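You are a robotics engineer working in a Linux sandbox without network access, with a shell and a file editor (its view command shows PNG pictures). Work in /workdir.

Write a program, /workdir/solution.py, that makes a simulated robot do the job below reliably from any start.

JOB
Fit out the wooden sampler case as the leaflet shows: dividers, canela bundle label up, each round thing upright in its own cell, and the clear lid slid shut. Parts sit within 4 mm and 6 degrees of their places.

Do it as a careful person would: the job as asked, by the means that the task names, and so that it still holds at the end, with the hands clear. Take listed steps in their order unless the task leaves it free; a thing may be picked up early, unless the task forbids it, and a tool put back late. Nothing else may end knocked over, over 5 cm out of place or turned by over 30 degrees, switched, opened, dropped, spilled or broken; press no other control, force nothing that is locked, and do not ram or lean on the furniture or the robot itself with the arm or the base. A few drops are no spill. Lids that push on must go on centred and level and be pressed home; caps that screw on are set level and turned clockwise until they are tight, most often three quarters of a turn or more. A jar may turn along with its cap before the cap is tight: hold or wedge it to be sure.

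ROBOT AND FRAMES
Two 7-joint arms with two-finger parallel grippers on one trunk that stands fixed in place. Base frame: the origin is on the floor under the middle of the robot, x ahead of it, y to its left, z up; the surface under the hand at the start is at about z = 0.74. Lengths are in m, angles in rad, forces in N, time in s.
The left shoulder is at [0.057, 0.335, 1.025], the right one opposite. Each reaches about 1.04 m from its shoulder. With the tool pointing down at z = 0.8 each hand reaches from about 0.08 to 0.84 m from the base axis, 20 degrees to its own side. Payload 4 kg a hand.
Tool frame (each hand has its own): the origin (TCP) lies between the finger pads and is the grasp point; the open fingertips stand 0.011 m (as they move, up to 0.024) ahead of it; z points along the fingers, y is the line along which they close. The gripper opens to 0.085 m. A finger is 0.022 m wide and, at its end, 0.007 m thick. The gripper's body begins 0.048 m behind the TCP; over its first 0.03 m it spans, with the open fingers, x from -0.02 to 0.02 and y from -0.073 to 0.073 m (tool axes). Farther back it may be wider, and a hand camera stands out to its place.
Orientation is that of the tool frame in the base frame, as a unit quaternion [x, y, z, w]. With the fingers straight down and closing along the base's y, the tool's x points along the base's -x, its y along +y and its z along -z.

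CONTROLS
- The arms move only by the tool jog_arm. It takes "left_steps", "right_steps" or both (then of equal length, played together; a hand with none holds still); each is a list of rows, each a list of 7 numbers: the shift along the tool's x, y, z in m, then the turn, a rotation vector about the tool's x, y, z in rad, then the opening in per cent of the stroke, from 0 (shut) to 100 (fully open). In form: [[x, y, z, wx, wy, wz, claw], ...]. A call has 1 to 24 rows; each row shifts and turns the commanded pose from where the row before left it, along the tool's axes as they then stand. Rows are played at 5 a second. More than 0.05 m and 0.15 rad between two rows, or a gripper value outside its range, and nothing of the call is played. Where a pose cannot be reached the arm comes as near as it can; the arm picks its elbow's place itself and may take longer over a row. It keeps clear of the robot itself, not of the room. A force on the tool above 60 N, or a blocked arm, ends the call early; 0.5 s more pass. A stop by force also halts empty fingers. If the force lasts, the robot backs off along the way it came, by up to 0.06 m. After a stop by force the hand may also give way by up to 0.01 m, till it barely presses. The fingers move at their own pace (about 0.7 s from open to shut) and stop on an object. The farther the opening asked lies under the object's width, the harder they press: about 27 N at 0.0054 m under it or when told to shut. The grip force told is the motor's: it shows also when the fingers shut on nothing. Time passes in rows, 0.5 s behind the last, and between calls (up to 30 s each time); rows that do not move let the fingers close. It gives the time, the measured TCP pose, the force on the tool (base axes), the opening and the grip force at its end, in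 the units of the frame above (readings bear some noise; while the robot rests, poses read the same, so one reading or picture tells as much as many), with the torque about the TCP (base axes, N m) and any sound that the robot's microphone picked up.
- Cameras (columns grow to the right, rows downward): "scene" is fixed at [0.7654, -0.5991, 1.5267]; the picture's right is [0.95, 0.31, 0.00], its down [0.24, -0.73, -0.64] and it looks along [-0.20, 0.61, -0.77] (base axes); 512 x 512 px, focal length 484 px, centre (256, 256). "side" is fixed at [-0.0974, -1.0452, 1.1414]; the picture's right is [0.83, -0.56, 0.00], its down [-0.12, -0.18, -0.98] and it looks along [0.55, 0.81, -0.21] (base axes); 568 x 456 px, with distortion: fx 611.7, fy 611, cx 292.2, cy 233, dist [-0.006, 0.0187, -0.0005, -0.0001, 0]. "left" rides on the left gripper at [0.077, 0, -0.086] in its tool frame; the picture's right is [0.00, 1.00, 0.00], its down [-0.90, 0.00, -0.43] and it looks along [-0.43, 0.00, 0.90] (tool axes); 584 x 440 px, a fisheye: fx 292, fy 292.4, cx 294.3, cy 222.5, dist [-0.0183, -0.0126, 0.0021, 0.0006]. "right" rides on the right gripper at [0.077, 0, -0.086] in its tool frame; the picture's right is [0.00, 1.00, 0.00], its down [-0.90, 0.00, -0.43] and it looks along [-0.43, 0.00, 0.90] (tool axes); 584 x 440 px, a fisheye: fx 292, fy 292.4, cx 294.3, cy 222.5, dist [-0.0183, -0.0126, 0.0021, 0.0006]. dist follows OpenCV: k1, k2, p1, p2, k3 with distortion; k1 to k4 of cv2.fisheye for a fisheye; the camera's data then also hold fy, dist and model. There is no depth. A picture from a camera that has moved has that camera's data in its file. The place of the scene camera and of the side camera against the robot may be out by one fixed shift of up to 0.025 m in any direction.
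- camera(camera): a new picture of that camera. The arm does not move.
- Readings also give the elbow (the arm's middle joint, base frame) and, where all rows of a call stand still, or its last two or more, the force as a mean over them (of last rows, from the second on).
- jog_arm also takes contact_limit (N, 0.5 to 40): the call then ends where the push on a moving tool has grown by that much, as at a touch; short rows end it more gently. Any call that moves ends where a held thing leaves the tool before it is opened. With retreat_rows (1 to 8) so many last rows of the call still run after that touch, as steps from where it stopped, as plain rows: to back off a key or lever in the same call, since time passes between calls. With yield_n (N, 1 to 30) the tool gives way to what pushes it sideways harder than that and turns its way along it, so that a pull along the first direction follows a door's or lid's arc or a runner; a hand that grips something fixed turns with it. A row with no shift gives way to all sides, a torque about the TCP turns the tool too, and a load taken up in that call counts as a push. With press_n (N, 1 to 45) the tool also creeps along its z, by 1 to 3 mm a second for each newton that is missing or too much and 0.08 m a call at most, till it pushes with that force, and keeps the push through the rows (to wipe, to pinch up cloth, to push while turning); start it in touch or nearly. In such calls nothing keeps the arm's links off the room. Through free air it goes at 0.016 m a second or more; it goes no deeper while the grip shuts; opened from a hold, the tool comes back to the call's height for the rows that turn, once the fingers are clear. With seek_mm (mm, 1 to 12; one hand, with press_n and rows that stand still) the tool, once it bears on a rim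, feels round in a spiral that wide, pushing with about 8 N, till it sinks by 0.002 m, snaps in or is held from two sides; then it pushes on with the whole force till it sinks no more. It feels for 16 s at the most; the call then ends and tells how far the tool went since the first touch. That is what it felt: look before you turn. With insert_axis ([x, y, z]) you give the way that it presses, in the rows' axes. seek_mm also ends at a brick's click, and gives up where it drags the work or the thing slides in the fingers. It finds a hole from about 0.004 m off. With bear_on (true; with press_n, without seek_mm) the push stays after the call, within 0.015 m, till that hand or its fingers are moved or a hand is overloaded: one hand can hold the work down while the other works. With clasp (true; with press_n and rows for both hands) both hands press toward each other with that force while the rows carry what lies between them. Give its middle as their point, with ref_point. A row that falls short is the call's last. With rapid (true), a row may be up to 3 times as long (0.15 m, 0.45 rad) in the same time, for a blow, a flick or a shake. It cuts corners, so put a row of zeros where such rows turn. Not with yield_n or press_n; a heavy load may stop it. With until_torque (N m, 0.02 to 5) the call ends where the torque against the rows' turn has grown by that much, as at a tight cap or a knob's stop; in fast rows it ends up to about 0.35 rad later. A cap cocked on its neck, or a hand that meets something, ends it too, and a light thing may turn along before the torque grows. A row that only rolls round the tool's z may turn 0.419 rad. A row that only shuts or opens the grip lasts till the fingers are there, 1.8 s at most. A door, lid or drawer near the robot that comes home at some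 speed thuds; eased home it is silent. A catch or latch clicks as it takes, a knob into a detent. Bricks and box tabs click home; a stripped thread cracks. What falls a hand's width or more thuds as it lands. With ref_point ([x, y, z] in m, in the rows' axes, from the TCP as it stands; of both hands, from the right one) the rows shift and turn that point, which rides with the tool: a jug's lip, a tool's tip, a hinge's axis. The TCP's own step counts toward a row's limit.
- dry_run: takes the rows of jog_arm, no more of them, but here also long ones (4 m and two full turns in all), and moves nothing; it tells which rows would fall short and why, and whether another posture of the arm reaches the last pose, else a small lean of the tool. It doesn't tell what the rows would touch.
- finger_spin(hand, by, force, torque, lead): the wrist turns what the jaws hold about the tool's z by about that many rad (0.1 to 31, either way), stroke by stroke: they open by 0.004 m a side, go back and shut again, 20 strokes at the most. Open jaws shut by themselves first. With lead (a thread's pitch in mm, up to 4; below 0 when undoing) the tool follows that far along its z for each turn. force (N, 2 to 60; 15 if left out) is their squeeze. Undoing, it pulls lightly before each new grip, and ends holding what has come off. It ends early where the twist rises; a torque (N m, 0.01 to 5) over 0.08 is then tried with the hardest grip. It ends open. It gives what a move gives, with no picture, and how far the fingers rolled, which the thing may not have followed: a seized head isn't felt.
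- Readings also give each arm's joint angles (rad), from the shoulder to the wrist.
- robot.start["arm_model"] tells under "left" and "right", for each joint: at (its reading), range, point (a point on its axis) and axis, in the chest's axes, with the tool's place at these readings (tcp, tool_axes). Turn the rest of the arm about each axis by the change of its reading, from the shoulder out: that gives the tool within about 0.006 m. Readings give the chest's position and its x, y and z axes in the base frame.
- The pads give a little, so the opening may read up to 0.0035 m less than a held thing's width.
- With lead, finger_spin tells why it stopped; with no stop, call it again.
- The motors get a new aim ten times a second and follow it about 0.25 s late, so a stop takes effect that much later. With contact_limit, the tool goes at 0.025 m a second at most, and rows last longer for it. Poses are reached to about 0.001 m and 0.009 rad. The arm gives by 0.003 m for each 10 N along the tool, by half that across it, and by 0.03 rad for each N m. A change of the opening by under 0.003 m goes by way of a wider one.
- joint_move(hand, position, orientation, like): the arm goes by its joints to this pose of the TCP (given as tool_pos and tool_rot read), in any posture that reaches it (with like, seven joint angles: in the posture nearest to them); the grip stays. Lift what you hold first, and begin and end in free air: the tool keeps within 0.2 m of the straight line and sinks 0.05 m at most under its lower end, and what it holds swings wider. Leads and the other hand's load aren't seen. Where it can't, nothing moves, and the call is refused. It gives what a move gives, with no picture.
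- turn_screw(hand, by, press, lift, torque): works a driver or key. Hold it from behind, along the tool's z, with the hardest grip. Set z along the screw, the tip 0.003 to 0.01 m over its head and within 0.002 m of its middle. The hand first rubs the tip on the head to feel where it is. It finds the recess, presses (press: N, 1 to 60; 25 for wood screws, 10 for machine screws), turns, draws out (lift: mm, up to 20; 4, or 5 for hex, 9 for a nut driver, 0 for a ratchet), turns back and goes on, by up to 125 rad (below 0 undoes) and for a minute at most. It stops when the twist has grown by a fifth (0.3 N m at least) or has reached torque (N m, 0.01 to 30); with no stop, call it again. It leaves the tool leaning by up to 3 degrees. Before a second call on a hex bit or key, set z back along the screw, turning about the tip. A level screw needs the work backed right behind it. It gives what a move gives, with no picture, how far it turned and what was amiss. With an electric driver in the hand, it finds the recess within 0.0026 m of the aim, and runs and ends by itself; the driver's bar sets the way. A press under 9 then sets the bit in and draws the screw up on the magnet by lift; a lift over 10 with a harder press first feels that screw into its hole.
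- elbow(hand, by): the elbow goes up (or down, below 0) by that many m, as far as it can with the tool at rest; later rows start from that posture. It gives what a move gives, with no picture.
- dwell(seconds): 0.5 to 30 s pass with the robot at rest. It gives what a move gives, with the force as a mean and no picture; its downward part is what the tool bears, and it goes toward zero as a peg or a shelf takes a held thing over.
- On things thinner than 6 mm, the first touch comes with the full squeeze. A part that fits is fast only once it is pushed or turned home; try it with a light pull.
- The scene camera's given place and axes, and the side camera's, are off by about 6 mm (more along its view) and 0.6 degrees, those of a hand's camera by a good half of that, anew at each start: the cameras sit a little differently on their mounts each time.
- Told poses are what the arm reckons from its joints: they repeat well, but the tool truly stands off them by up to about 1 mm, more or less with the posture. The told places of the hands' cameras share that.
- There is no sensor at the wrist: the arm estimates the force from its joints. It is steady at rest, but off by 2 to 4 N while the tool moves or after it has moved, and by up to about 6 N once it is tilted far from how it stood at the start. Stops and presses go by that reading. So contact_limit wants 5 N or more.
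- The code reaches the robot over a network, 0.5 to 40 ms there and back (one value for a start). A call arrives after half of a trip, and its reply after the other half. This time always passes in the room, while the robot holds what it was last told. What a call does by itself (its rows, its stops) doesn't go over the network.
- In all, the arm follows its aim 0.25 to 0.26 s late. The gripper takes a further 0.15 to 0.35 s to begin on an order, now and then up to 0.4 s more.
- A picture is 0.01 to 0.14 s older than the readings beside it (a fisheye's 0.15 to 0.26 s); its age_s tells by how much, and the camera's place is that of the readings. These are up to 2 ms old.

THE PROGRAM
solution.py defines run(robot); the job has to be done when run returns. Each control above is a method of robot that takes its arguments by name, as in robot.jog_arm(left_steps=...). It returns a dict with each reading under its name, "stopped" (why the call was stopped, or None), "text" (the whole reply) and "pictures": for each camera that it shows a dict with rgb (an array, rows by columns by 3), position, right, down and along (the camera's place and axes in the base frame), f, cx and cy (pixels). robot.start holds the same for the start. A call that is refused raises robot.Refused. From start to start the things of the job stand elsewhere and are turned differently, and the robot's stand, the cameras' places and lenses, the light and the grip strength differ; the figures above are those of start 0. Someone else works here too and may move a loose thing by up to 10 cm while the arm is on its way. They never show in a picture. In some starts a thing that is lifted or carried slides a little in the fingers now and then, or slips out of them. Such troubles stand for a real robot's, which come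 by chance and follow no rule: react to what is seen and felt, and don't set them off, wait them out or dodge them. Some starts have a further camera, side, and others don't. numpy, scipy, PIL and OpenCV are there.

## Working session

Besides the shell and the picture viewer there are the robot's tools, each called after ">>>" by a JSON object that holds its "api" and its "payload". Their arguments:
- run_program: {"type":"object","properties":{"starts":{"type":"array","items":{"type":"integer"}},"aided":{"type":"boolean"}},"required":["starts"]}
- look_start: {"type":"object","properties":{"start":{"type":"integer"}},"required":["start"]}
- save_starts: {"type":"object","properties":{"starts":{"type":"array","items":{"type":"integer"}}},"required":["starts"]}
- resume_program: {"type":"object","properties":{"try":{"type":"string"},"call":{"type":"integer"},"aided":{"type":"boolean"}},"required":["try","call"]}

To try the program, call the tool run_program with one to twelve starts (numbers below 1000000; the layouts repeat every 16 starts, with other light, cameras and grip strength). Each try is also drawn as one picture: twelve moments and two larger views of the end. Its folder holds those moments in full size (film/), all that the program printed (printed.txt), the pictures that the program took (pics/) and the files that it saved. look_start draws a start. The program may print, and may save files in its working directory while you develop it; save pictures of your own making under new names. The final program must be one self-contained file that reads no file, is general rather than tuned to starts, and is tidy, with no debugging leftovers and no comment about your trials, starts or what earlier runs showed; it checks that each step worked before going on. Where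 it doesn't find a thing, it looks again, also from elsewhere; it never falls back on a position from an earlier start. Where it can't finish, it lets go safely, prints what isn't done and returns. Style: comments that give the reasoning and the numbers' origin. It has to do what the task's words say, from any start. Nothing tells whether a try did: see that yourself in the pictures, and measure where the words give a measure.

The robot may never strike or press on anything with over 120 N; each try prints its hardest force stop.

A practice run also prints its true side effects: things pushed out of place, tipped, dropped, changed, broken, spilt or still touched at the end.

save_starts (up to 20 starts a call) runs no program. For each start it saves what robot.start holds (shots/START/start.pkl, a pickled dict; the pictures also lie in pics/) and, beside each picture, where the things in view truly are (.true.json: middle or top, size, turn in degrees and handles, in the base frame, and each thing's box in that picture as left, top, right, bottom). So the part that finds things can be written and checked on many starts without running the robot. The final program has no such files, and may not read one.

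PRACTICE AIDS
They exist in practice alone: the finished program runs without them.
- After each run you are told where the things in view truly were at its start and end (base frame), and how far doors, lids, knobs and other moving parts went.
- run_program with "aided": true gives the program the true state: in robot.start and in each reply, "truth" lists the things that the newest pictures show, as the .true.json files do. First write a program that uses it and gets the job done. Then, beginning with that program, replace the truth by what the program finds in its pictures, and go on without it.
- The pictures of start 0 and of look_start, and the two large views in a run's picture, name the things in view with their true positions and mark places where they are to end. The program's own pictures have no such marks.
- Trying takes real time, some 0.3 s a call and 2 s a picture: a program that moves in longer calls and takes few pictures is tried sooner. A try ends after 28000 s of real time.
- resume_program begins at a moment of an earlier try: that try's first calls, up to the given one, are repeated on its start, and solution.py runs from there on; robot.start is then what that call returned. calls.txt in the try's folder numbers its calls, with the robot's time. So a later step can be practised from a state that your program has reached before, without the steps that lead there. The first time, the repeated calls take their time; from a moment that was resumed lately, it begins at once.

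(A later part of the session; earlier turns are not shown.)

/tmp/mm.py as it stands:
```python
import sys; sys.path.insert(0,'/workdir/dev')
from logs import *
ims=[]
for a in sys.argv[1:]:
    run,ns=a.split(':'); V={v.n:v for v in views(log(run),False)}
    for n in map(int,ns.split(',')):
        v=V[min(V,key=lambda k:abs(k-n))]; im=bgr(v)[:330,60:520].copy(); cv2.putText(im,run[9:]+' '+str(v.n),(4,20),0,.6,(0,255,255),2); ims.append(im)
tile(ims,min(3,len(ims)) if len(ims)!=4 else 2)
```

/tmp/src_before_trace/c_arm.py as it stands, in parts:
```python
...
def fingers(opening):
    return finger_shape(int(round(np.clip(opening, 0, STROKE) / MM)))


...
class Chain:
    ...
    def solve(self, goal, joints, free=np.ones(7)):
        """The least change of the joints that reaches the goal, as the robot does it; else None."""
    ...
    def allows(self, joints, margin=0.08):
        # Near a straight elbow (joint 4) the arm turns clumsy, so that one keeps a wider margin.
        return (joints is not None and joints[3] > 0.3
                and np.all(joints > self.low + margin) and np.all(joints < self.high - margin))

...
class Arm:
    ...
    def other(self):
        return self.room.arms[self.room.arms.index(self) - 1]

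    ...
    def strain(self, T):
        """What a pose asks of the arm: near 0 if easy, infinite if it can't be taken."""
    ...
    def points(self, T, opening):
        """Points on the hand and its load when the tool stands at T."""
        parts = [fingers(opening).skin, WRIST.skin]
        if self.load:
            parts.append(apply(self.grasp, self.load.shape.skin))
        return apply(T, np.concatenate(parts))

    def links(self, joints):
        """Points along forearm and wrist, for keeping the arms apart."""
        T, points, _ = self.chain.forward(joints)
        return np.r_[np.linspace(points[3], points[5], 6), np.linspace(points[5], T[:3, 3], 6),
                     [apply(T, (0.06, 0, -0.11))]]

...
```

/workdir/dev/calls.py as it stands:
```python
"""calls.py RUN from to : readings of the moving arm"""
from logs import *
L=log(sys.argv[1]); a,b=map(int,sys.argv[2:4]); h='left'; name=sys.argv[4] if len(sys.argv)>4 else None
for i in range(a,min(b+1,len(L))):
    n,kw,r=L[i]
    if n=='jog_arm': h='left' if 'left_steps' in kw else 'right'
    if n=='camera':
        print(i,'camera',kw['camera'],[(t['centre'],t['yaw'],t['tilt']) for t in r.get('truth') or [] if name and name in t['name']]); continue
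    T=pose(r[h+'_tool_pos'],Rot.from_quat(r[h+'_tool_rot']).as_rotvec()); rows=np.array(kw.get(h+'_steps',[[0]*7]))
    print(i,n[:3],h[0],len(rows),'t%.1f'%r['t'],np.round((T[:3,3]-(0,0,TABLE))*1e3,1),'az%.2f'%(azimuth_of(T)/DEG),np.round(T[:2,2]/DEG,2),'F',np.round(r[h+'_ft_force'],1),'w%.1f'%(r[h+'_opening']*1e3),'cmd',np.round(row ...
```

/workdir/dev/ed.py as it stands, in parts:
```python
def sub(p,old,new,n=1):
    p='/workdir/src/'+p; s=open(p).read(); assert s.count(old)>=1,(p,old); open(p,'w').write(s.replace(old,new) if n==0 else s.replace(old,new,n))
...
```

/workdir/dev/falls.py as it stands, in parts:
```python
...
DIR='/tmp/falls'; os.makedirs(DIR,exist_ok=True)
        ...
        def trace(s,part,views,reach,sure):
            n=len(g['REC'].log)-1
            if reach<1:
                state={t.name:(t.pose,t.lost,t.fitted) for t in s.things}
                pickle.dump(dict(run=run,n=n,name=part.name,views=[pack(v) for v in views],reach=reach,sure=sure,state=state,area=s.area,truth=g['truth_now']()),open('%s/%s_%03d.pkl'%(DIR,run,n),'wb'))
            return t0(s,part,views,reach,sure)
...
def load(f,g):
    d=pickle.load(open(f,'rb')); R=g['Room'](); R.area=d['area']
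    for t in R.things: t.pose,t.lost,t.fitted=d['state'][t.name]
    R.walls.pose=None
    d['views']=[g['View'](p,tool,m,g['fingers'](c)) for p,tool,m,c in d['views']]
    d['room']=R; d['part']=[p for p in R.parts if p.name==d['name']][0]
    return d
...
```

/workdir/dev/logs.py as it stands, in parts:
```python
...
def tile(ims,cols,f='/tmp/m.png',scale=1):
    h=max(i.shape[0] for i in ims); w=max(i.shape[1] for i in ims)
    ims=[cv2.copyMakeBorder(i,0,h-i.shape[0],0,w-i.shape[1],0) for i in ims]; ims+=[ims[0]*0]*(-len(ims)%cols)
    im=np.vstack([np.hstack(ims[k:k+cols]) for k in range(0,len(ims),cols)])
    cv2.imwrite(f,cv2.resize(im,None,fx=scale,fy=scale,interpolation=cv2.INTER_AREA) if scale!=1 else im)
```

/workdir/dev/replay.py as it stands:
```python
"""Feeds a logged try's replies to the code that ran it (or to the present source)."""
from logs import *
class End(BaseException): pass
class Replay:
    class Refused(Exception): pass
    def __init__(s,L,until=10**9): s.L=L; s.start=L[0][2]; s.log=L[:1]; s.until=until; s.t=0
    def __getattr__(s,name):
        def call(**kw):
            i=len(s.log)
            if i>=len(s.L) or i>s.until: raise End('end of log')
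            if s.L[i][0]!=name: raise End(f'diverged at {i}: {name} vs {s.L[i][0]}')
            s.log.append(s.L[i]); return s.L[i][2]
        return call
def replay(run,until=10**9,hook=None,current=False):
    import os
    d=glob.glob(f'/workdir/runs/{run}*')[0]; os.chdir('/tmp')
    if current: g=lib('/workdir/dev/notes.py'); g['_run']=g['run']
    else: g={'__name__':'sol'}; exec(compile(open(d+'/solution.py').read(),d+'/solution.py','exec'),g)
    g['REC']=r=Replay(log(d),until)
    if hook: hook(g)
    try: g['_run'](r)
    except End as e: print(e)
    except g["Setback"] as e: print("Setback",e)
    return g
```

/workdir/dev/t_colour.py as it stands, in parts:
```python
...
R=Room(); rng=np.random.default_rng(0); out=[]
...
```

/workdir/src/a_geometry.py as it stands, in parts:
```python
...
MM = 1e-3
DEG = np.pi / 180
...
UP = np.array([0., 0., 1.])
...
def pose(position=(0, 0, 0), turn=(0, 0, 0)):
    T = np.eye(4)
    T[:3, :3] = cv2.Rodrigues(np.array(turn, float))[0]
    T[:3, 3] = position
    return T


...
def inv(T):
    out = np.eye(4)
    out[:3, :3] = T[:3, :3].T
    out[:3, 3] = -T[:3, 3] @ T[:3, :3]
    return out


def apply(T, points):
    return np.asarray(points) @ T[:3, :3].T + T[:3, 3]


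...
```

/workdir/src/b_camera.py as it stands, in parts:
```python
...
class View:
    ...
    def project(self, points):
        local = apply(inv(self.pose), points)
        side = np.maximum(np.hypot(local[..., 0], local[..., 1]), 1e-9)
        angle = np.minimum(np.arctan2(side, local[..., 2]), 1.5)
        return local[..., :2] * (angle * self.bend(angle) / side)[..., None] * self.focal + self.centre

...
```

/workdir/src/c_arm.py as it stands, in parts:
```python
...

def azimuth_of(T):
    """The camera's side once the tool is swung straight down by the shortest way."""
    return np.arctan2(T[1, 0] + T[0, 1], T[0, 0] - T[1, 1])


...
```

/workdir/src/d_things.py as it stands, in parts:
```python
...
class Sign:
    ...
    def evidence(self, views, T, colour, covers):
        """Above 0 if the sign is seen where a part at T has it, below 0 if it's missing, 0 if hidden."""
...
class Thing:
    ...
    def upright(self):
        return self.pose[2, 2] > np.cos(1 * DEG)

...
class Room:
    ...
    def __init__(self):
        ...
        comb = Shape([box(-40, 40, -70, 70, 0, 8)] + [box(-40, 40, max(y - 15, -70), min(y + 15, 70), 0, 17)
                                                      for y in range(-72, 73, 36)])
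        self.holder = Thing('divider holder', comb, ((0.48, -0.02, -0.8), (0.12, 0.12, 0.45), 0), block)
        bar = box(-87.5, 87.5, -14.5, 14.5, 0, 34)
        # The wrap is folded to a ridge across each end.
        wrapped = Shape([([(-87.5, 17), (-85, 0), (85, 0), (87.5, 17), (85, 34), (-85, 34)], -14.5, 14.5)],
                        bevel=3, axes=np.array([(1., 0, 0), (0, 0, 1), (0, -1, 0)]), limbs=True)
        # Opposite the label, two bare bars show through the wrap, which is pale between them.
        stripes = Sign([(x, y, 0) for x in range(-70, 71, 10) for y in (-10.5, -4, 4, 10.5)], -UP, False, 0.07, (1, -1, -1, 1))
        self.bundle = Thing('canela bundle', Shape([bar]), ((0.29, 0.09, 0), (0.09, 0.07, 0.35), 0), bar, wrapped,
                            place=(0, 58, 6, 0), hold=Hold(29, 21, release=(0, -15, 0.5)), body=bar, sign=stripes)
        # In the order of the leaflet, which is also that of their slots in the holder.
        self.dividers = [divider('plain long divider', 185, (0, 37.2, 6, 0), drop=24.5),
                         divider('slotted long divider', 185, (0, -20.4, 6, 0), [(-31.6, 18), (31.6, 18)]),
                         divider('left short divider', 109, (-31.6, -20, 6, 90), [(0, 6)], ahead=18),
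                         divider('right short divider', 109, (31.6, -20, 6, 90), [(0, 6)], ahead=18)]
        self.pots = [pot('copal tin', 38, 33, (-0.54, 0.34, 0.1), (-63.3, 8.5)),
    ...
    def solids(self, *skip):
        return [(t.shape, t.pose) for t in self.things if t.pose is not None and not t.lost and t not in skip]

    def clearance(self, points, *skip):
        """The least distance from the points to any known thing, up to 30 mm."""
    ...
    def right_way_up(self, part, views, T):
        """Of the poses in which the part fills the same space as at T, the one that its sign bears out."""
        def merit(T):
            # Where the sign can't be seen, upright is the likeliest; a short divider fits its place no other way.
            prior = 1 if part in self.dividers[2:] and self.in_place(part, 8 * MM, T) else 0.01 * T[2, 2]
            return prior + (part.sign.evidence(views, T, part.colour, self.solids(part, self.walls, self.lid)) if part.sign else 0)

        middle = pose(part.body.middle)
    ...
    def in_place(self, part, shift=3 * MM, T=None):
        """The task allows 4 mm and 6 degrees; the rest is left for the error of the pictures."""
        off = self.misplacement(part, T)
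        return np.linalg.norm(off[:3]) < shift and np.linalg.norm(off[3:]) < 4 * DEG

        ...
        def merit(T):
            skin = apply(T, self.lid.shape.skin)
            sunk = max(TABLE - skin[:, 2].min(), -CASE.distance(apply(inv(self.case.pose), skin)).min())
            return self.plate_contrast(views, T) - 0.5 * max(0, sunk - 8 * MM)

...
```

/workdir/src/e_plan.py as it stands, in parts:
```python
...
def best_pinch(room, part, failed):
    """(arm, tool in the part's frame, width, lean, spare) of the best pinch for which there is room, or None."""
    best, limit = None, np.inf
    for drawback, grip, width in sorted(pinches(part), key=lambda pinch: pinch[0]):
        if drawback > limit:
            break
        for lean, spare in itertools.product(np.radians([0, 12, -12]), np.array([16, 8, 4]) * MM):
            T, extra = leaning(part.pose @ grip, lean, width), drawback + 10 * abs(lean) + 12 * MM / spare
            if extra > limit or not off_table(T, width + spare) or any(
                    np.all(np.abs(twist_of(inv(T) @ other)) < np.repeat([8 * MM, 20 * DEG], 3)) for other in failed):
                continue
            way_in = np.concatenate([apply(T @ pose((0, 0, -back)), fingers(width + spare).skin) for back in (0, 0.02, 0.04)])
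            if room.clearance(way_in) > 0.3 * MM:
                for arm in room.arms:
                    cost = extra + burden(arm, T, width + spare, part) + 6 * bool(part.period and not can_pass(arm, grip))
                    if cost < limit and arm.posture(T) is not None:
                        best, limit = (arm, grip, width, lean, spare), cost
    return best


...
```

View /tmp/m.png

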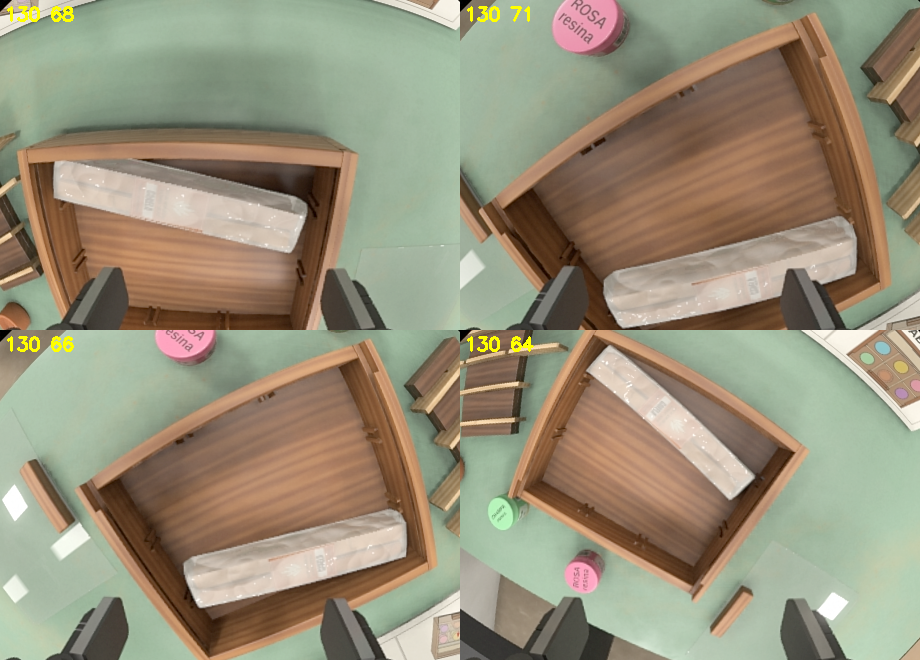

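```bash
cd /workdir/dev; cat falls.py; cat t_falls.py; cat logs.py; ls /tmp/falls | wc -l; ls /tmp/falls | grep -i can; grep -l "located  canela" ../runs/*/notes.txt
```

```text
"""Caches the first traces after each fall (room state, views, truth): falls.py RUNPREFIX..."""
from replay import *
import os,io,contextlib
DIR='/tmp/falls'; os.makedirs(DIR,exist_ok=True)
def pack(v): return (dict(rgb=v.rgb.astype(np.uint8),f=v.focal[0],fy=v.focal[1],cx=v.centre[0],cy=v.centre[1],dist=v.dist),v.tool,v.mount.copy(),v.claw)
def collect(run):
    count={}
    def hook(g):
        Room=g['Room']; t0=Room.trace; A=g['Arm']; l0=A.look; sb=g['Setback'].__init__
        def look(s): v=l0(s); v.claw=s.opening+.001; return v
        A.look=look
        def init(s,m,lost=None):
            if 'nowhere' in m: raise End('')
            sb(s,m,lost)
        g['Setback'].__init__=init
        def trace(s,part,views,reach,sure):
            n=len(g['REC'].log)-1
            if reach<1:
                state={t.name:(t.pose,t.lost,t.fitted) for t in s.things}
                pickle.dump(dict(run=run,n=n,name=part.name,views=[pack(v) for v in views],reach=reach,sure=sure,state=state,area=s.area,truth=g['truth_now']()),open('%s/%s_%03d.pkl'%(DIR,run,n),'wb'))
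            return t0(s,part,views,reach,sure)
        Room.trace=trace
    with contextlib.redirect_stdout(io.StringIO()): replay(run,hook=hook)
def load(f,g):
    d=pickle.load(open(f,'rb')); R=g['Room'](); R.area=d['area']
    for t in R.things: t.pose,t.lost,t.fitted=d['state'][t.name]
    R.walls.pose=None
    d['views']=[g['View'](p,tool,m,g['fingers'](c)) for p,tool,m,c in d['views']]
    d['room']=R; d['part']=[p for p in R.parts if p.name==d['name']][0]
    return d
if __name__=='__main__':
    for pre in sys.argv[1:]:
        for d in sorted(glob.glob('/workdir/runs/%s*'%pre)):
            if os.path.exists(d+'/notes.txt') and ' trace ' in open(d+'/notes.txt').read(): collect(os.path.basename(d))
"""t_falls.py part-of-n : traces the cached falls with the present source"""
from falls import *
import time
g=lib('/workdir/dev/notes.py'); g['note']=lambda *a:None
for kv in sys.argv[3:]: exec(kv,g)
FILES=sorted(glob.glob(DIR+'/*.pkl'))
sel=[f for f in FILES if pickle.load(open(f,'rb'))['sure']==(sys.argv[2]!='weak')]
k,n=map(int,sys.argv[1].split('/'))
T0=g['Trace']; last=[]
class Tr(T0):
    def anywhere(s): r=T0.anywhere(s); last.append((r,getattr(s,'visible',0),s)); return r
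g['Trace']=Tr
for f in sel[k::n]:
    d=load(f,g); R,p=d['room'],d['part']; t0=time.time()
    R.trace(p,d['views'],d['reach'],d['sure']); (sc,T),vis,_=last[-1]; dt=time.time()-t0
    ts=[t for t in d['truth'] if t['name']==g['NAMES'].get(p.name,p.name)]
    line='%s %s %-9s v%d %.2f vis %.2f %2.0fs'%(d['run'][1:3],d['run'][9:]+':%d'%d['n'],p.name[:9],len(d['views']),sc,vis,dt)
    if ts and T is not None:
        c=apply(T,p.shape.middle); t=min(ts,key=lambda t:np.linalg.norm(t['centre']-c)); e=(c-t['centre'])@T[:3,:3]*1e3
        tl=np.arccos(np.clip(T[2,2],-1,1))/DEG; fold=lambda a:min(a,180-a)
        line+=' e[%3.0f %3.0f %3.0f] dt%3.0f'%(*e,fold(tl)-fold(t['tilt']))
    if sys.argv[2]=='false':
        ghost=g['Thing']('g',p.shape,body=None); big=g['Shape']([g['box'](*np.c_[p.body.skin.min(0)*1e3-3,p.body.skin.max(0)*1e3+3].ravel())])
        class Tf(Tr):
            def __init__(s,v,sh,col,area,cov,masked,firm): T0.__init__(s,v,sh,col,area+(-.05,.05,-.05,.05),cov,masked+[(big,T)],firm)
        g['Trace']=Tf; R.trace(p,d['views'],d['reach'],True); g['Trace']=Tr
        line+='  false %.2f vis %.2f'%(last[-1][0][0],last[-1][1])
    print(line,flush=True)
import sys,glob,pickle
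sys.path.insert(0,'/workdir/dev')
import numpy as np, cv2
from fake import lib
from scipy.spatial.transform import Rotation as Rot
np.set_printoptions(precision=3,suppress=True,linewidth=170)
G=lib(); globals().update({k:v for k,v in G.items() if not k.startswith('__')})
def log(d):
    L=pickle.load(open((d if '/' in d else glob.glob(f'/workdir/runs/{d}*')[0])+'/log.pkl','rb'))
    for _,_,out in L:
        for p in out.get('pictures',{}).values():
            if p['rgb'].ndim<3: p['rgb']=cv2.imdecode(p['rgb'],1)
    return L
class A0:
    def __init__(s): s.mount=np.zeros(6)
ARMS={'right':A0(),'left':A0()}
def views(L,start=True):
    """[(call number, side, View)] with .truth and .opening"""
    out=[]; st=None
    for a in ARMS.values(): a.mount=np.zeros(6)
    for i,(n,kw,r) in enumerate(L):
        if 'left_tool_pos' in r: st=r
        for h,p in r.get('pictures',{}).items():
            if h in('left','right') and (start or i):
                v=View(p,pose(st[h+'_tool_pos'],Rot.from_quat(st[h+'_tool_rot']).as_rotvec()),ARMS[h].mount,fingers(st[h+'_opening']+MM)); v.opening=st[h+'_opening']; v.truth=r.get('truth'); v.side=h; v.n=i
                out.append(v)
    return out
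def truths(L):
    T={}
    for n,kw,r in L:
        k=0
        for t in r.get('truth') or []:
            T.setdefault(t['name'],[]).append(t)
    return T
def bgr(v,g=0.7): return np.clip(255*(v.rgb[...,::-1]/255)**g,0,255).astype(np.uint8)
def dots(im,v,shape,T,scale=1,col=(255,0,255),covers=()):
    o=Outline(v,shape,T,covers)
    for p in o.pixels: cv2.circle(im,tuple(np.int32(((p+.5)*scale-.5)*16)),10,col,-1,cv2.LINE_AA,4)
def tile(ims,cols,f='/tmp/m.png',scale=1):
    h=max(i.shape[0] for i in ims); w=max(i.shape[1] for i in ims)
    ims=[cv2.copyMakeBorder(i,0,h-i.shape[0],0,w-i.shape[1],0) for i in ims]; ims+=[ims[0]*0]*(-len(ims)%cols)
    im=np.vstack([np.hstack(ims[k:k+cols]) for k in range(0,len(ims),cols)])
    cv2.imwrite(f,cv2.resize(im,None,fx=scale,fy=scale,interpolation=cv2.INTER_AREA) if scale!=1 else im)
71
../runs/018_start71/notes.txt
../runs/021_start72/notes.txt
../runs/023_start81/notes.txt
../runs/023_start89/notes.txt
../runs/023_start94/notes.txt
../runs/025_start129/notes.txt
../runs/025_start130/notes.txt
../runs/026_start129/notes.txt
../runs/026_start130/notes.txt
```

```bash
cd /workdir/dev; python3 falls.py 026_start129 026_start130 026_start128 026_start131 026_start132 2>&1 | tail -3
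cat > t_roll.py <<'E'
from falls import *
g=lib('/workdir/dev/notes.py'); g['note']=lambda *a:None
C='/tmp/roll.pkl'; cache=pickle.load(open(C,'rb')) if os.path.exists(C) else {}
ims=[]
for f in sorted(glob.glob(DIR+'/*.pkl')):
    d=pickle.load(open(f,'rb'))
    if 'canela' not in d['name'] or not d['sure']: continue
    if '026_start130' in f and d['n']>110: continue
    d=load(f,g); R,p=d['room'],d['part']
    if f not in cache: cache[f]=R.trace(p,d['views'],d['reach'],True)
    T=cache[f]
    if T is None: print(f,'none'); continue
    middle=pose(p.body.middle); ts=[t for t in d['truth'] if t['name']==g['NAMES'][p.name]]
    c=apply(T,p.shape.middle); t=min(ts,key=lambda t:np.linalg.norm(t['centre']-c))
    line=f[11:-4]+' true %s |'%t['tilt']
    for roll in (0,90,180,270):
        U=T@middle@pose(turn=(roll*DEG,0,0))@inv(middle)
        line+='  %3.0f: %6.3f'%(np.arccos(np.clip(U[2,2],-1,1))/DEG,p.sign.evidence(d['views'],U,p.colour,R.solids(p,R.walls,R.lid)))
    print(line,flush=True)
    for v in d['views'][-2:]:
        px=v.project(c[None])[0]; im=cv2.getRectSubPix(bgr(v),(330,170),tuple(map(float,px))); cv2.putText(im,f[11:-4]+' %s'%t['tilt'],(2,12),0,.4,(0,255,255),1); ims.append(im)
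pickle.dump(cache,open(C,'wb'))
tile(ims,4)
E
python3 t_roll.py
```

```text
Still running in the background as job /tmp/bash_jobs.1000/1033ea3630af (pid 9252).
```

```bash
cat /tmp/bash_jobs.1000/1033ea3630af/stdout /tmp/bash_jobs.1000/1033ea3630af/stderr
```

```text
023_start81_045 true 0 |    1:  0.000   90: -0.021  179: -0.068   90: -0.042
023_start81_067 true 0 |    1:  0.000   89: -0.048  179: -0.066   91: -0.022
023_start89_043 true 90 |   91: -0.028    1:  0.000   89:  0.277  179: -0.068
023_start89_055 true 90 |   90: -0.040    0:  0.000   90:  0.313  180: -0.067
023_start89_073 true 90 |   90: -0.029    1:  0.000   90:  0.309  179: -0.068
023_start94_045 true 0 |  178: -0.066   88:  0.041    2:  0.000   92: -0.033
023_start94_058 true 0 |  179: -0.065   91: -0.084    1:  0.000   89: -0.004
025_start129_047 true 83 |   98: -0.060   20:  0.000   82:  0.252  160: -0.068
025_start130_072 true 0 |  178: -0.068   88: -0.047    2:  0.000   92:  0.004
026_start129_048 true 20 |   21:  0.000   96: -0.060  159: -0.067   84: -0.048
026_start130_071 true 0 |  180: -0.068   90: -0.023    0:  0.000   90:  0.020
026_start130_085 true 0 |  179: -0.068   91:  0.023    1:  0.000   89: -0.050
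026_start130_105 true 0 |  179: -0.068   91:  0.020    1:  0.000   89: -0.039
```

View /tmp/m.png

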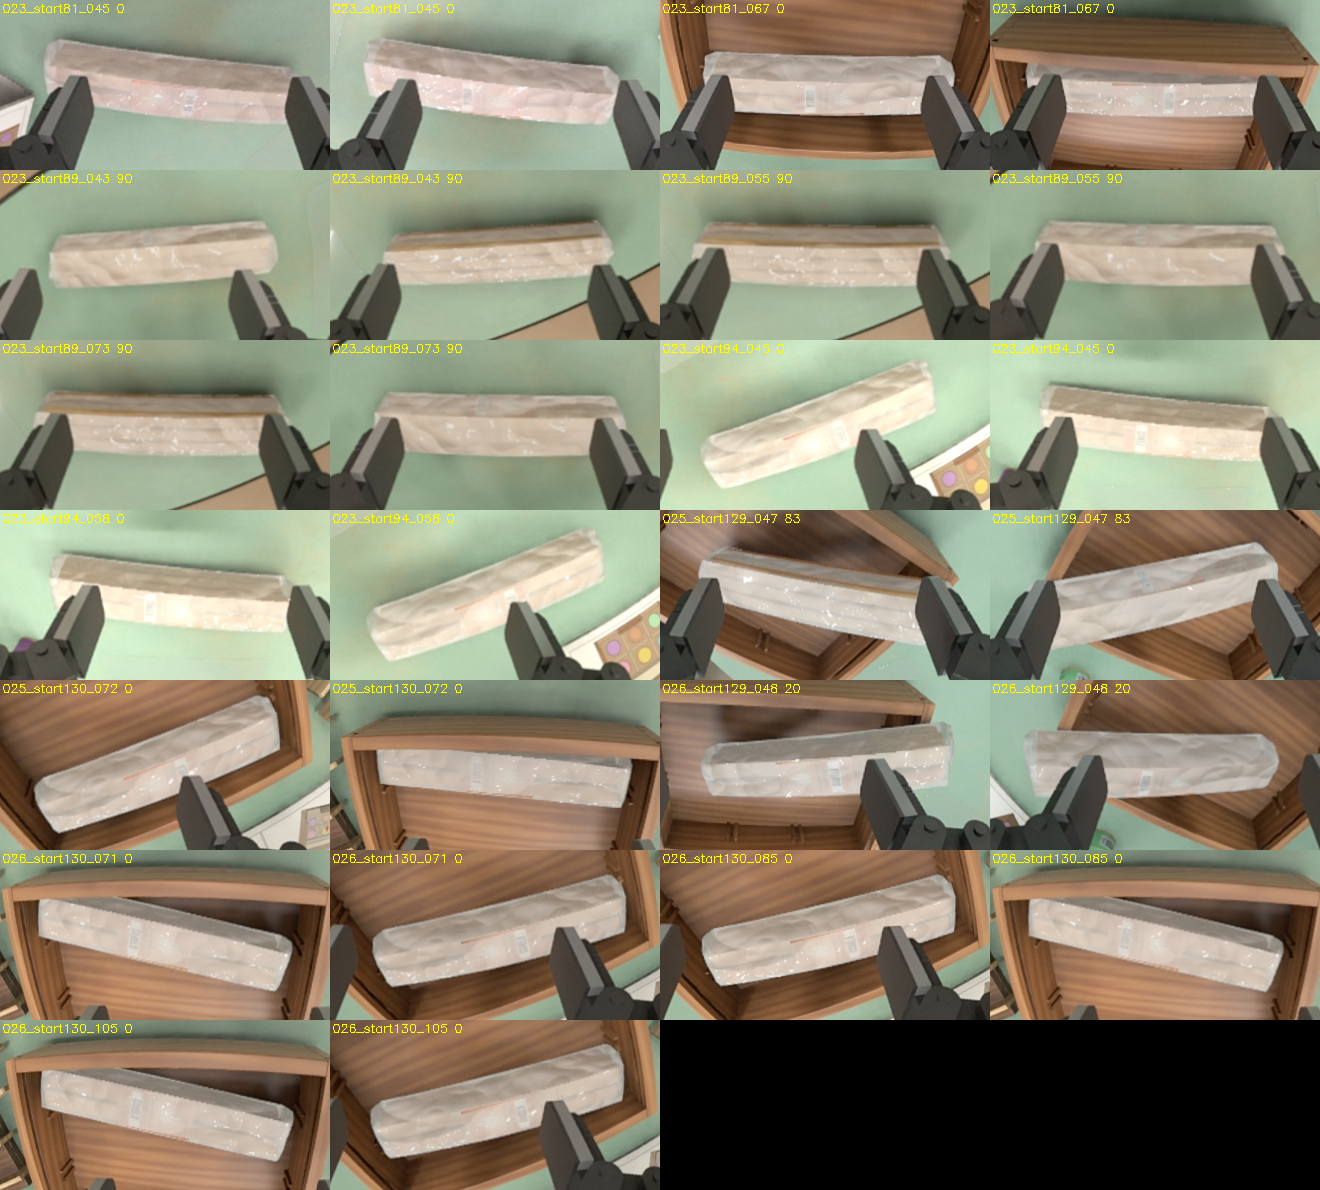

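```bash
cd /workdir/dev; cat > /tmp/e1.py <<'E'
import sys; sys.path.insert(0,'/workdir/dev')
from ed import *
sub('d_things.py',"-UP, False, 0.07, (1, -1, -1, 1))","-UP, False, 0.2, (1, -1, -1, 1))")
sub('d_things.py','''        def merit(T):
            # Where the sign can't be seen, upright is the likeliest; a short divider fits its place no other way.
            prior = 1 if part in self.dividers[2:] and self.in_place(part, 8 * MM, T) else 0.01 * T[2, 2]
            return prior + (part.sign.evidence(views, T, part.colour, self.solids(part, self.walls, self.lid)) if part.sign else 0)
''','''        def merit(U):
            # Where the sign can't be seen, upright is the likeliest; a short divider fits its place no other way.
            prior = 1 if part in self.dividers[2:] and self.in_place(part, 8 * MM, U) else 0.01 * U[2, 2]
            # The bundle is 5 mm higher than wide, which its outline seldom gets wrong.
            prior += 0.05 * abs(U[:3, 2] @ T[:3, 2]) * (part is self.bundle)
            return prior + (part.sign.evidence(views, U, part.colour, self.solids(part, self.walls, self.lid)) if part.sign else 0)
''')
E
cat ed.py; python3 /tmp/e1.py; grep -n "" ../runs/026_start129/printed.txt | sed -n 1,100p | cut -c1-120
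```

```text
def sub(p,old,new,n=1):
    p='/workdir/src/'+p; s=open(p).read(); assert s.count(old)>=1,(p,old); open(p,'w').write(s.replace(old,new) if n==0 else s.replace(old,new,n))
def between(p,a,b,new):
    p='/workdir/src/'+p; s=open(p).read(); i=s.index(a); j=s.index(b,i) if b else len(s); open(p,'w').write(s[:i]+new+s[j:])
1:case [[0.85, 0.99], [0.81, 0.97]]
2:misfit 0.037
3:Setback: the canela bundle DROPPED 74. 40
4:   48 located  canela bundl  err[ -3.1  -0.2   0.5] yaw    2 tilt 20/21
5:  pinch left w29 lean 0 spare 16 [ 0.34  0.   -0.94] [27.  0. 12.]
6:Setback: the left short divider DROPPED 119. 147
7:Setback: the left short divider is nowhere to be seen. 184
8:  193 located  left short d  err[ -0.8  -0.6   0.0] yaw    0 tilt 0/0
9:  pinch left w4 lean 0 spare 16 [ 0.26  0.   -0.97] [-25.   0.   6.]
10:Setback: the copal tin DROPPED 69. 258
11:  266 located  copal tin     err[  0.2  -0.4   0.3] yaw   35 tilt 0/1
12:  pinch left w38 lean 0 spare 16 [-0.02  0.   -1.  ] [-0.  0. 10.]
13:Setback: the mirra tin DROPPED 25. 305
14:  313 located  mirra tin     err[  0.3   0.3  -0.6] yaw   -1 tilt 90/90
15:  pinch right w38 lean 0 spare 16 [-0.61  0.61 -0.5 ] [ 1. -1. 16.]
16:Setback: the mirra tin is not in the fingers. 318
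17:  329 located  mirra tin     err[ -0.1  -0.5  -1.1] yaw    1 tilt 90/90
18:  pinch left w33 lean 0 spare 16 [-0.95  0.31  0.  ] [ 9. -3. 16.]
19:  347 located  mirra tin     err[  0.2  -0.4  -0.0] yaw    0 tilt 90/90
20:  pinch right w38 lean 0 spare 16 [-0.84 -0.22 -0.5 ] [-4. -1. 16.]
21:Setback: the rosa tin DROPPED 57. 393
22:  401 located  rosa tin      err[  0.1   0.0   0.7] yaw    1 tilt 90/90
23:  pinch left w38 lean 12 spare 16 [-0.97  0.    0.26] [ 1.  0. 17.]
24:Setback: the rosa tin is not in the fingers. 406
25:  417 located  rosa tin      err[  0.1  -0.6   0.7] yaw    0 tilt 90/90
26:  pinch right w38 lean 0 spare 16 [-0.93 -0.25  0.26] [ 1.  0. 17.]
27:Setback: the rosa tin is not in the fingers. 422
28:  435 located  rosa tin      err[  0.5   0.4  -0.2] yaw   -1 tilt 90/90
29:  pinch left w38 lean -12 spare 16 [ 0.71 -0.71 -0.  ] [-1.  1. 17.]
30:Setback: the rosa tin is not in the fingers. 442
31:  453 located  rosa tin      err[ -0.3  -0.5   0.4] yaw    1 tilt 90/90
32:  pinch right w38 lean -12 spare 16 [-0.71  0.71 -0.  ] [ 4. -4. 17.]
33:Setback: the rosa tin is not in the fingers. 460
34:Setback: the right arm stopped: stopped in row 4 (right hand): the held thing left the tool; the commanded pose is no
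35:  470 located  rosa tin      err[  0.1  -0.1   1.0] yaw   -1 tilt 90/90
36:  pinch left w38 lean -12 spare 4 [-0.97 -0.26 -0.  ] [ 6.  2. 17.]
37:  491 located  rosa tin      err[  0.1   0.2   0.0] yaw   -1 tilt 90/90
38:  pinch left w38 lean 0 spare 16 [-0.84 -0.22 -0.5 ] [-4. -1. 17.]
39:Setback: no free way for the left arm. 499
40:Setback: no free way for the left arm. 500
41:Setback: no free way for the left arm. 501
42:Setback: no free way for the left arm. 502
43:Setback: no free way for the left arm. 503
44:Setback: the champa tub DROPPED 66. 534
45:  542 located  champa tub    err[ -0.2  -0.8  -0.5] yaw  -21 tilt 32/31
46:  pinch left w36 lean 0 spare 16 [-0.13  0.49 -0.86] [-0.  1. 17.]
47:Setback: the clay burner DROPPED 105. 590
48:  598 located  clay burner   err[ -0.9   0.9  -1.2] yaw  -44 tilt 77/78
49:  pinch left w40 lean 0 spare 16 [ 0.    0.74 -0.67] [-0. -2. 16.]
50:Setback: no free way for the left arm. 605
51:Setback: no free way for the left arm. 606
52:Setback: no free way for the left arm. 607
53:Setback: no free way for the left arm. 608
54:Setback: no free way for the left arm. 609
55:Setback: no free way for the left arm. 610
56:Setback: no free way for the left arm. 611
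57:Setback: the pino tub DROPPED 0. 644
58:  652 located  pino tub      err[  0.1   0.2   0.5] yaw  -26 tilt 0/0
59:Setback: the champa tub is not in its place. 657
60:Setback: the lid DROPPED 5. 679
61:  687 located  lid           err[ -0.5   1.8   6.5] yaw    0 tilt 3/6
62:  pinch left w15 lean 0 spare 16 [-0.05  0.   -1.  ] [25.  0.  6.]
63:The case is fitted out and shut.
64:calls 747 t 1679.9
```

```bash
cd /workdir/dev; python3 calls.py 026_start129 313 319 mirra; python3 calls.py 026_start129 401 407 rosa;python3 calls.py 026_start129 417 423 rosa;python3 calls.py 026_start129 436 443 rosa; python3 calls.py 026_start129 455 463 rosa;  python3 /tmp/mm.py 026_start129:313,401,417,435,453,470
```

```text
313 camera left [([0.523, 0.101, 0.765], -154.0, 90)]
314 jog l 20 t649.0 [401.1 380.2 310.4] az0.00 [-0.11 -0.11] F [-0.2 -0.6  1.1] w85.2 cmd [ 136.2 -168.3 -210.9]  
315 jog r 23 t654.1 [491.1 123.2  82.2] az110.42 [ 26.89 -18.95] F [ 0.3 -1.3 -0.8] w54.0 cmd [ 562.  -293.1   56.3]  
316 jog r 18 t658.2 [513.2 107.7  44.4] az110.42 [ 26.89 -18.95] F [-0.6 -2.1 -1.1] w54.0 cmd [ 0.1  0.2 45.8]  
317 jog r 1 t663.7 [512.4 107.6  44.5] az110.49 [ 26.5  -19.32] F [ 0.8 -1.  -0.8] w42.5 cmd [0. 0. 0.]  
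318 jog r 1 t664.8 [513.  108.2  43.9] az110.42 [ 26.89 -18.95] F [ 0.4 -1.4 -2.1] w48.0 cmd [0. 0. 0.]  
319 jog r 8 t666.9 [512.8 107.7  92.8] az110.32 [ 26.8  -19.05] F [ 0.  -2.4 -3.9] w48.0 cmd [-22.8  15.6 -39.5]  
401 camera left [([0.56, 0.042, 0.765], 26.0, 90), ([0.513, -0.637, 0.753], -90.0, 0)]
402 jog l 24 t888.8 [539.7  51.9 101.9] az-46.38 [17.37 -2.02] F [0.8 0.7 0.6] w54.5 cmd [-15.7  12.5  -6.5]  
403 jog l 7 t890.7 [539.3  50.6  89.9] az-61.77 [17.73 -7.31] F [ 1.7 -0.5  1.8] w54.5 cmd [-1.3  4.6 11.4]  
404 jog l 18 t894.8 [553.1  44.9  47.5] az-61.77 [17.73 -7.31] F [-0.3 -2.   1.3] w54.5 cmd [ 0.5  0.2 45. ]  
405 jog l 1 t900.3 [552.7  44.4  49.3] az-61.41 [17.79 -7.41] F [-3.  -0.8  3.4] w41.5 cmd [0. 0. 0.]  
406 jog l 1 t902.2 [552.6  44.4  49.5] az-61.41 [17.7  -7.36] F [-0.3 -1.2 -0.1] w46.3 cmd [0. 0. 0.]  
407 jog l 8 t904.3 [553.3  44.9  92.2] az-61.41 [17.7  -7.36] F [-0.1 -1.3 -0.1] w46.3 cmd [ 11.6  -9.4 -42.1]  
417 camera left [([0.562, 0.043, 0.765], 33.0, 90), ([0.513, -0.637, 0.753], -90.0, 0)]
418 jog l 16 t940.9 [399.4 380.3 310.7] az0.11 [-0.11 -0.11] F [-0.4 -0.7 -0.4] w85.2 cmd [-342.5 -204.6 -210.6]  
419 jog r 22 t945.9 [543.8  51.4  90.6] az121.89 [15.69 -7.42] F [-0.2 -1.2 -1.1] w54.5 cmd [ 528.4 -159.2  152.6]  
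420 jog r 18 t950.0 [556.   45.4  48.2] az121.89 [15.84 -7.38] F [-0.9 -0.4  0.5] w54.5 cmd [-0.1  0.4 45.1]  
421 jog r 1 t955.5 [556.7  45.5  49.7] az121.32 [15.76 -7.56] F [-1.5 -1.6  2.1] w41.5 cmd [0. 0. 0.]  
422 jog r 1 t957.0 [556.6  45.4  49.8] az121.06 [15.74 -7.59] F [-0.4 -1.3 -1.5] w47.3 cmd [0. 0. 0.]  
423 jog r 8 t959.1 [556.2  45.7  92.7] az121.63 [15.56 -7.66] F [ 1.4 -1.7 -2.9] w47.3 cmd [-11.3   7.3 -42.4]  
436 jog r 21 t1013.0 [ 360.6 -559.4  312. ] az0.00 [0.   0.11] F [-0.1  1.  -0.7] w85.2 cmd [-540.1  101.8 -212.2]  
437 jog l 15 t1016.6 [560.3  42.2  93.3] az-56.57 [5.12 3.23] F [ 0.2 -0.1 -0.4] w54.5 cmd [279.7 236.7 208.1]  
438 jog l 3 t1017.7 [560.   40.7  93.3] az-56.52 [5.01 3.28] F [ 0.3 -0.1 -0.1] w54.5 cmd [ 0.6  0.4 -0. ]  
439 jog l 3 t1018.8 [560.3  42.   93.4] az-56.52 [5.01 3.28] F [-0.3 -0.8 -0.3] w54.5 cmd [-0.6 -0.4  0. ]  
440 jog l 18 t1022.9 [564.   44.5  48.4] az-56.52 [5.01 3.28] F [-0.1 -0.6  2. ] w54.5 cmd [ 0.4  0.4 44.9]  
441 jog l 1 t1028.4 [563.7  43.8  50.3] az-56.93 [4.97 3.16] F [-1.  -0.4  4.4] w42.0 cmd [0. 0. 0.]  
442 jog l 1 t1029.5 [563.7  44.1  48.4] az-56.52 [4.86 3.23] F [ 0.6 -0.3  1.7] w47.5 cmd [0. 0. 0.]  
443 jog l 8 t1031.6 [564.2  44.3  89.7] az-56.52 [5.01 3.28] F [ 0.6 -0.1 -0.7] w47.5 cmd [  0.   -4.3 -41. ]  
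455 jog r 22 t1077.3 [566.8  44.4  97.6] az124.51 [4.41 2.73] F [ 0.  -0.9  0.2] w54.0 cmd [ 508.  -120.7  216.3]  
456 jog r 3 t1078.5 [566.5  44.6  99.5] az125.02 [4.4  2.75] F [-0.6 -0.7 -0.1] w54.0 cmd [ 0.4 -0.5 -1. ]  
457 jog r 3 t1079.6 [566.5  44.2  98.3] az125.02 [4.1  3.16] F [-0.8 -1.2 -0.1] w54.0 cmd [ 0.  -0.1  1. ]  
458 jog r 18 t1083.7 [569.9  46.8  52.7] az125.02 [4.25 3.21] F [-1.8 -1.6  1.1] w54.0 cmd [ 0.5 -0.1 44.8]  
459 jog r 1 t1085.5 [572.9  49.2  66.8] az125.12 [5.23 3.86] F [-1.  -1.4 15.4] w0.0 cmd [0. 0. 0.]  
460 jog r 7 t1086.7 [569.7  47.3  70.2] az125.12 [4.51 3.47] F [-0.7 -1.4  0.5] w0.0 cmd [  0.1   3.5 -36. ] stopped in row 4 (right hand): the held thing left the tool; the commanded pose is now the measured one 
461 jog r 6 t1088.4 [568.8  46.6  87.8] az125.12 [4.3  3.32] F [-0.4 -1.3 -1.5] w0.0 cmd [  0.1   2.  -19.6]  
462 jog r 18 t1092.6 [503.6   8.6 192.3] az30.02 [-0.16 -0.28] F [ 1.1  0.1 -1. ] w84.7 cmd [ -42.1  -46.3 -107.3]  
463 camera right [([0.576, 0.053, 0.765], -145.0, 90)]
```

View /tmp/m.png

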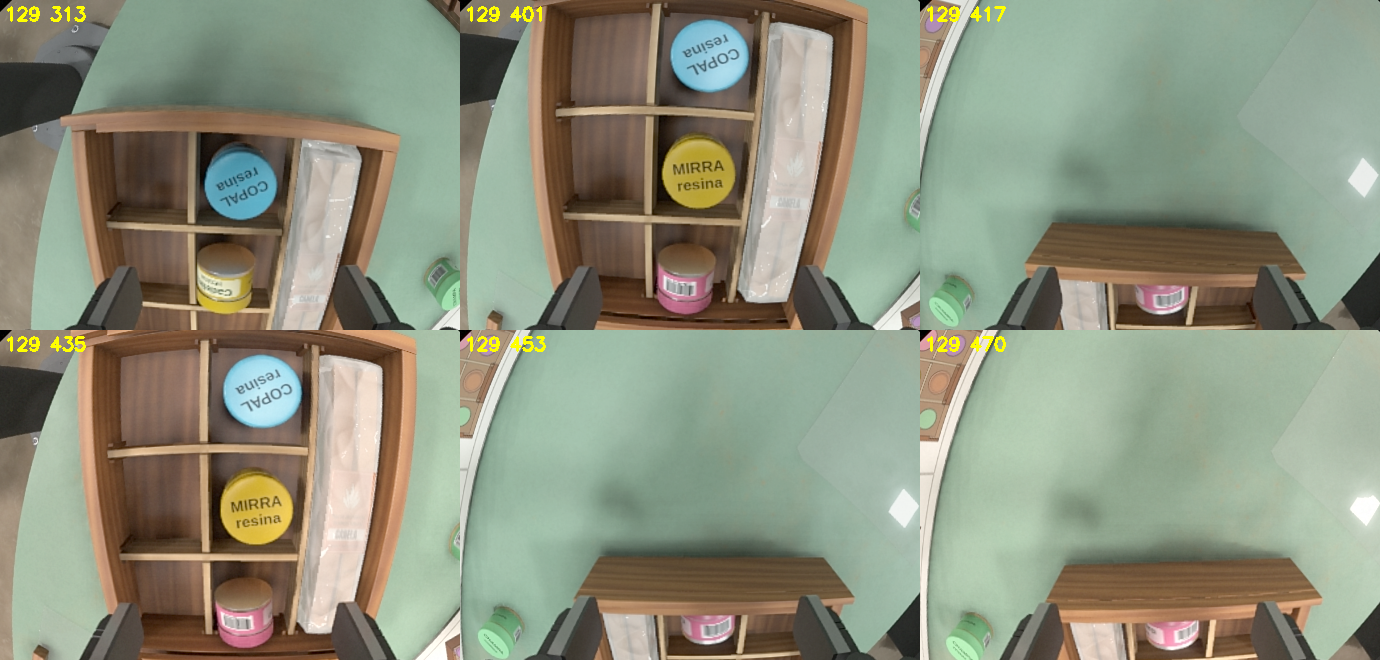

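```bash
cd /workdir/dev; cat > /tmp/e2.py <<'E'
import sys; sys.path.insert(0,'/workdir/dev')
from ed import *
sub('e_plan.py','''            if room.clearance(way_in) > 0.3 * MM:
''','''            # A finger that comes down beyond a divider would close on that too.
            closing = np.concatenate([apply(T, fingers(width + u * spare).skin) for u in (0, 0.5)])
            if room.clearance(way_in) > 0.3 * MM and room.clearance(closing, part) > 0.3 * MM:
''')
E
python3 /tmp/e2.py
cat > /tmp/rp.py <<'E'
import sys; sys.path.insert(0,'/workdir/dev')
from replay import *
run=sys.argv[1]; at=list(map(int,sys.argv[2:]))
def hook(g):
    Arm=g['Arm']; orig=Arm.passable
    def passable(s,poses,opening):
        ok=orig(s,poses,opening)
        if len(g['REC'].log)in at:
            j=s.joints; why='?'; others=s.other.links(s.other.joints)
            lim=max(s.room.area[3]-.085,s.links(j)[0,1]+.005)
            for i,T in enumerate(poses):
                j=s.chain.solve(T,j)
                if not s.chain.allows(j,margin=0.02): why='joints %s'%(None if j is None else np.round(j,2)); break
                l=s.links(j)
                if np.linalg.norm(l[:,None]-others,axis=2).min()<.16: why='other'; break
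                if l[0,1]>lim: why='elbow %.3f %.3f'%(l[0,1],lim); break
                c=s.room.clearance(s.points(T,opening),s.load)
                if c<.006: why='clear %.1f'%(c*1e3); break
            u=s.chain.upright(poses[-1])
            print(len(g['REC'].log),ok,len(poses),i,why,np.round(s.aim[:3,3],2),round(g['azimuth_of'](s.aim)/DEG),np.round(s.aim[:3,2],2),'->',np.round(poses[-1][:3,3],2),round(g['azimuth_of'](poses[-1])/DEG),np.round(poses[-1][:3,2],2),round(s.strain(poses[-1]),2),u if u is None else np.round(u,2),'now',np.round(s.joints,2))
        return ok
    Arm.passable=passable
g=replay(run,until=max(at),hook=hook)
a=g['JOB'].left; print(a.chain.low,a.chain.high,a.joints); print(g['JOB'].room.area)
E
python3 /tmp/rp.py 026_start129 498 499 605 606 612 2>&1 | grep -v "^ \|^Setback" | awk 'NR%4==1' | cut -c1-330 &
python3 /tmp/rp.py 026_start132 337 338 430 515 2>&1 | grep -v "^ \|^Setback" | awk 'NR%4==1' | cut -c1-330 > /tmp/o2; wait; cat /tmp/o2
```

```text
case [[0.85, 0.99], [0.81, 0.97]]
499 False 22 15 elbow 0.532 0.527 [0.65 0.3  0.87] -85 [ 0.04  0.5  -0.86] -> [0.65 0.23 0.79] -102 [-0.18 -0.85 -0.5 ] 0.69 [-0.25  1.33  0.    0.85 -0.89  1.6   2.31] now [ 0.29  0.9  -0.02  1.18  0.56  1.25  0.95]
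499 False 32 17 elbow 0.538 0.527 [0.65 0.3  0.87] -85 [ 0.04  0.5  -0.86] -> [0.65 0.23 0.79] -102 [-0.18 -0.85 -0.5 ] 0.69 [-0.25  1.33  0.    0.85 -0.89  1.6   2.31] now [ 0.29  0.9  -0.02  1.18  0.56  1.25  0.95]
499 False 22 14 elbow 0.555 0.527 [0.65 0.3  0.87] -85 [ 0.04  0.5  -0.86] -> [0.64 0.23 0.79] -73 [ 0.26 -0.83 -0.5 ] 0.39 [-0.31  1.09  0.    1.55 -1.29  1.12  2.57] now [ 0.29  0.9  -0.02  1.18  0.56  1.25  0.95]
499 False 31 17 elbow 0.562 0.527 [0.65 0.3  0.87] -85 [ 0.04  0.5  -0.86] -> [0.64 0.23 0.79] -73 [ 0.26 -0.83 -0.5 ] 0.39 [-0.31  1.09  0.    1.55 -1.29  1.12  2.57] now [ 0.29  0.9  -0.02  1.18  0.56  1.25  0.95]
605 False 24 17 elbow 0.554 0.527 [0.48 0.15 0.87] -57 [-0.21  0.46 -0.86] -> [0.61 0.28 0.8 ] -58 [ 0.39 -0.63 -0.67] 0.32 [-0.33  0.89  0.    1.83 -1.39  0.82  2.56] now [0.61 0.84 0.05 1.28 0.24 1.48 0.35]
605 False 25 13 elbow 0.557 0.527 [0.48 0.15 0.87] -57 [-0.21  0.46 -0.86] -> [0.61 0.28 0.8 ] -58 [ 0.39 -0.63 -0.67] 0.32 [-0.33  0.89  0.    1.83 -1.39  0.82  2.56] now [0.61 0.84 0.05 1.28 0.24 1.48 0.35]
606 False 23 17 elbow 0.558 0.527 [0.48 0.15 0.87] -57 [-0.21  0.46 -0.86] -> [0.64 0.23 0.8 ] -58 [ 0.39 -0.63 -0.67] 0.31 [-0.21  0.9   0.    1.79 -1.47  0.77  2.51] now [0.61 0.84 0.05 1.28 0.24 1.48 0.35]
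606 False 25 13 elbow 0.557 0.527 [0.48 0.15 0.87] -57 [-0.21  0.46 -0.86] -> [0.64 0.23 0.8 ] -58 [ 0.39 -0.63 -0.67] 0.31 [-0.21  0.9   0.    1.79 -1.47  0.77  2.51] now [0.61 0.84 0.05 1.28 0.24 1.48 0.35]
[ 0.372  0.993 -0.384  0.612]
case [[0.7, 1.0], [0.82, 1.0]]
338 False 24 14 elbow 0.509 0.479 [0.6  0.2  0.86] -95 [ 0.14  0.49 -0.86] -> [0.56 0.25 0.79] -50 [ 0.56 -0.66 -0.5 ] 0.25 [-0.37  0.97  0.    2.15  1.25 -1.04 -0.02] now [0.51 0.82 0.01 1.35 0.56 1.16 0.88]
338 False 30 16 elbow 0.520 0.479 [0.6  0.2  0.86] -95 [ 0.14  0.49 -0.86] -> [0.56 0.25 0.79] -50 [ 0.56 -0.66 -0.5 ] 0.25 [-0.37  0.97  0.    2.15  1.25 -1.04 -0.02] now [0.51 0.82 0.01 1.35 0.56 1.16 0.88]
338 False 25 16 elbow 0.488 0.479 [0.6  0.2  0.86] -95 [ 0.14  0.49 -0.86] -> [0.61 0.22 0.79] -20 [ 0.81 -0.29 -0.5 ] 0.46 [ 0.06  0.99  0.    2.33  0.26 -1.21  0.05] now [0.51 0.82 0.01 1.35 0.56 1.16 0.88]
338 False 33 19 joints [-0.34  0.74 -0.83  2.57 -0.3  -0.87  0.71] [0.6  0.2  0.86] -95 [ 0.14  0.49 -0.86] -> [0.61 0.22 0.79] -20 [ 0.81 -0.29 -0.5 ] 0.46 [ 0.06  0.99  0.    2.33  0.26 -1.21  0.05] now [0.51 0.82 0.01 1.35 0.56 1.16 0.88]
430 False 29 7 joints None [0.38 0.09 0.88] -47 [-0.34  0.37 -0.87] -> [0.66 0.17 0.8 ] -102 [-0.18 -0.85 -0.5 ] 0.54 [-0.16  1.3   0.    0.9  -0.94  1.53  2.29] now [ 0.68  0.78 -0.01  1.4   0.08  1.48  0.12]
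430 False 31 16 elbow 0.501 0.479 [0.38 0.09 0.88] -47 [-0.34  0.37 -0.87] -> [0.66 0.17 0.8 ] -102 [-0.18 -0.85 -0.5 ] 0.54 [-0.16  1.3   0.    0.9  -0.94  1.53  2.29] now [ 0.68  0.78 -0.01  1.4   0.08  1.48  0.12]
430 False 25 16 elbow 0.538 0.479 [0.38 0.09 0.88] -47 [-0.34  0.37 -0.87] -> [0.51 0.24 0.8 ] -55 [ 0.49 -0.71 -0.5 ] 0.26 [-0.43  0.97  0.    2.25  1.35 -1.06  0.08] now [ 0.68  0.78 -0.01  1.4   0.08  1.48  0.12]
430 False 27 15 elbow 0.549 0.479 [0.38 0.09 0.88] -47 [-0.34  0.37 -0.87] -> [0.51 0.24 0.8 ] -55 [ 0.49 -0.71 -0.5 ] 0.26 [-0.43  0.97  0.    2.25  1.35 -1.06  0.08] now [ 0.68  0.78 -0.01  1.4   0.08  1.48  0.12]
515 False 35 14 joints [ 0.52  0.7   0.76  1.78 -0.66  1.05 -3.1 ] [0.49 0.25 0.86] 133 [ 0.28 -0.43 -0.86] -> [0.49 0.28 0.79] -49 [ 0.57 -0.65 -0.5 ] 0.71 [-0.53  0.99  0.    2.34  1.28 -1.09  0.21] now [-0.13  0.46  0.01  2.15 -1.06  0.56 -1.26]
515 False 41 12 joints [ 0.84  0.59  0.73  1.85 -0.59  0.85 -3.1 ] [0.49 0.25 0.86] 133 [ 0.28 -0.43 -0.86] -> [0.49 0.28 0.79] -49 [ 0.57 -0.65 -0.5 ] 0.71 [-0.53  0.99  0.    2.34  1.28 -1.09  0.21] now [-0.13  0.46  0.01  2.15 -1.06  0.56 -1.26]
end of log
```

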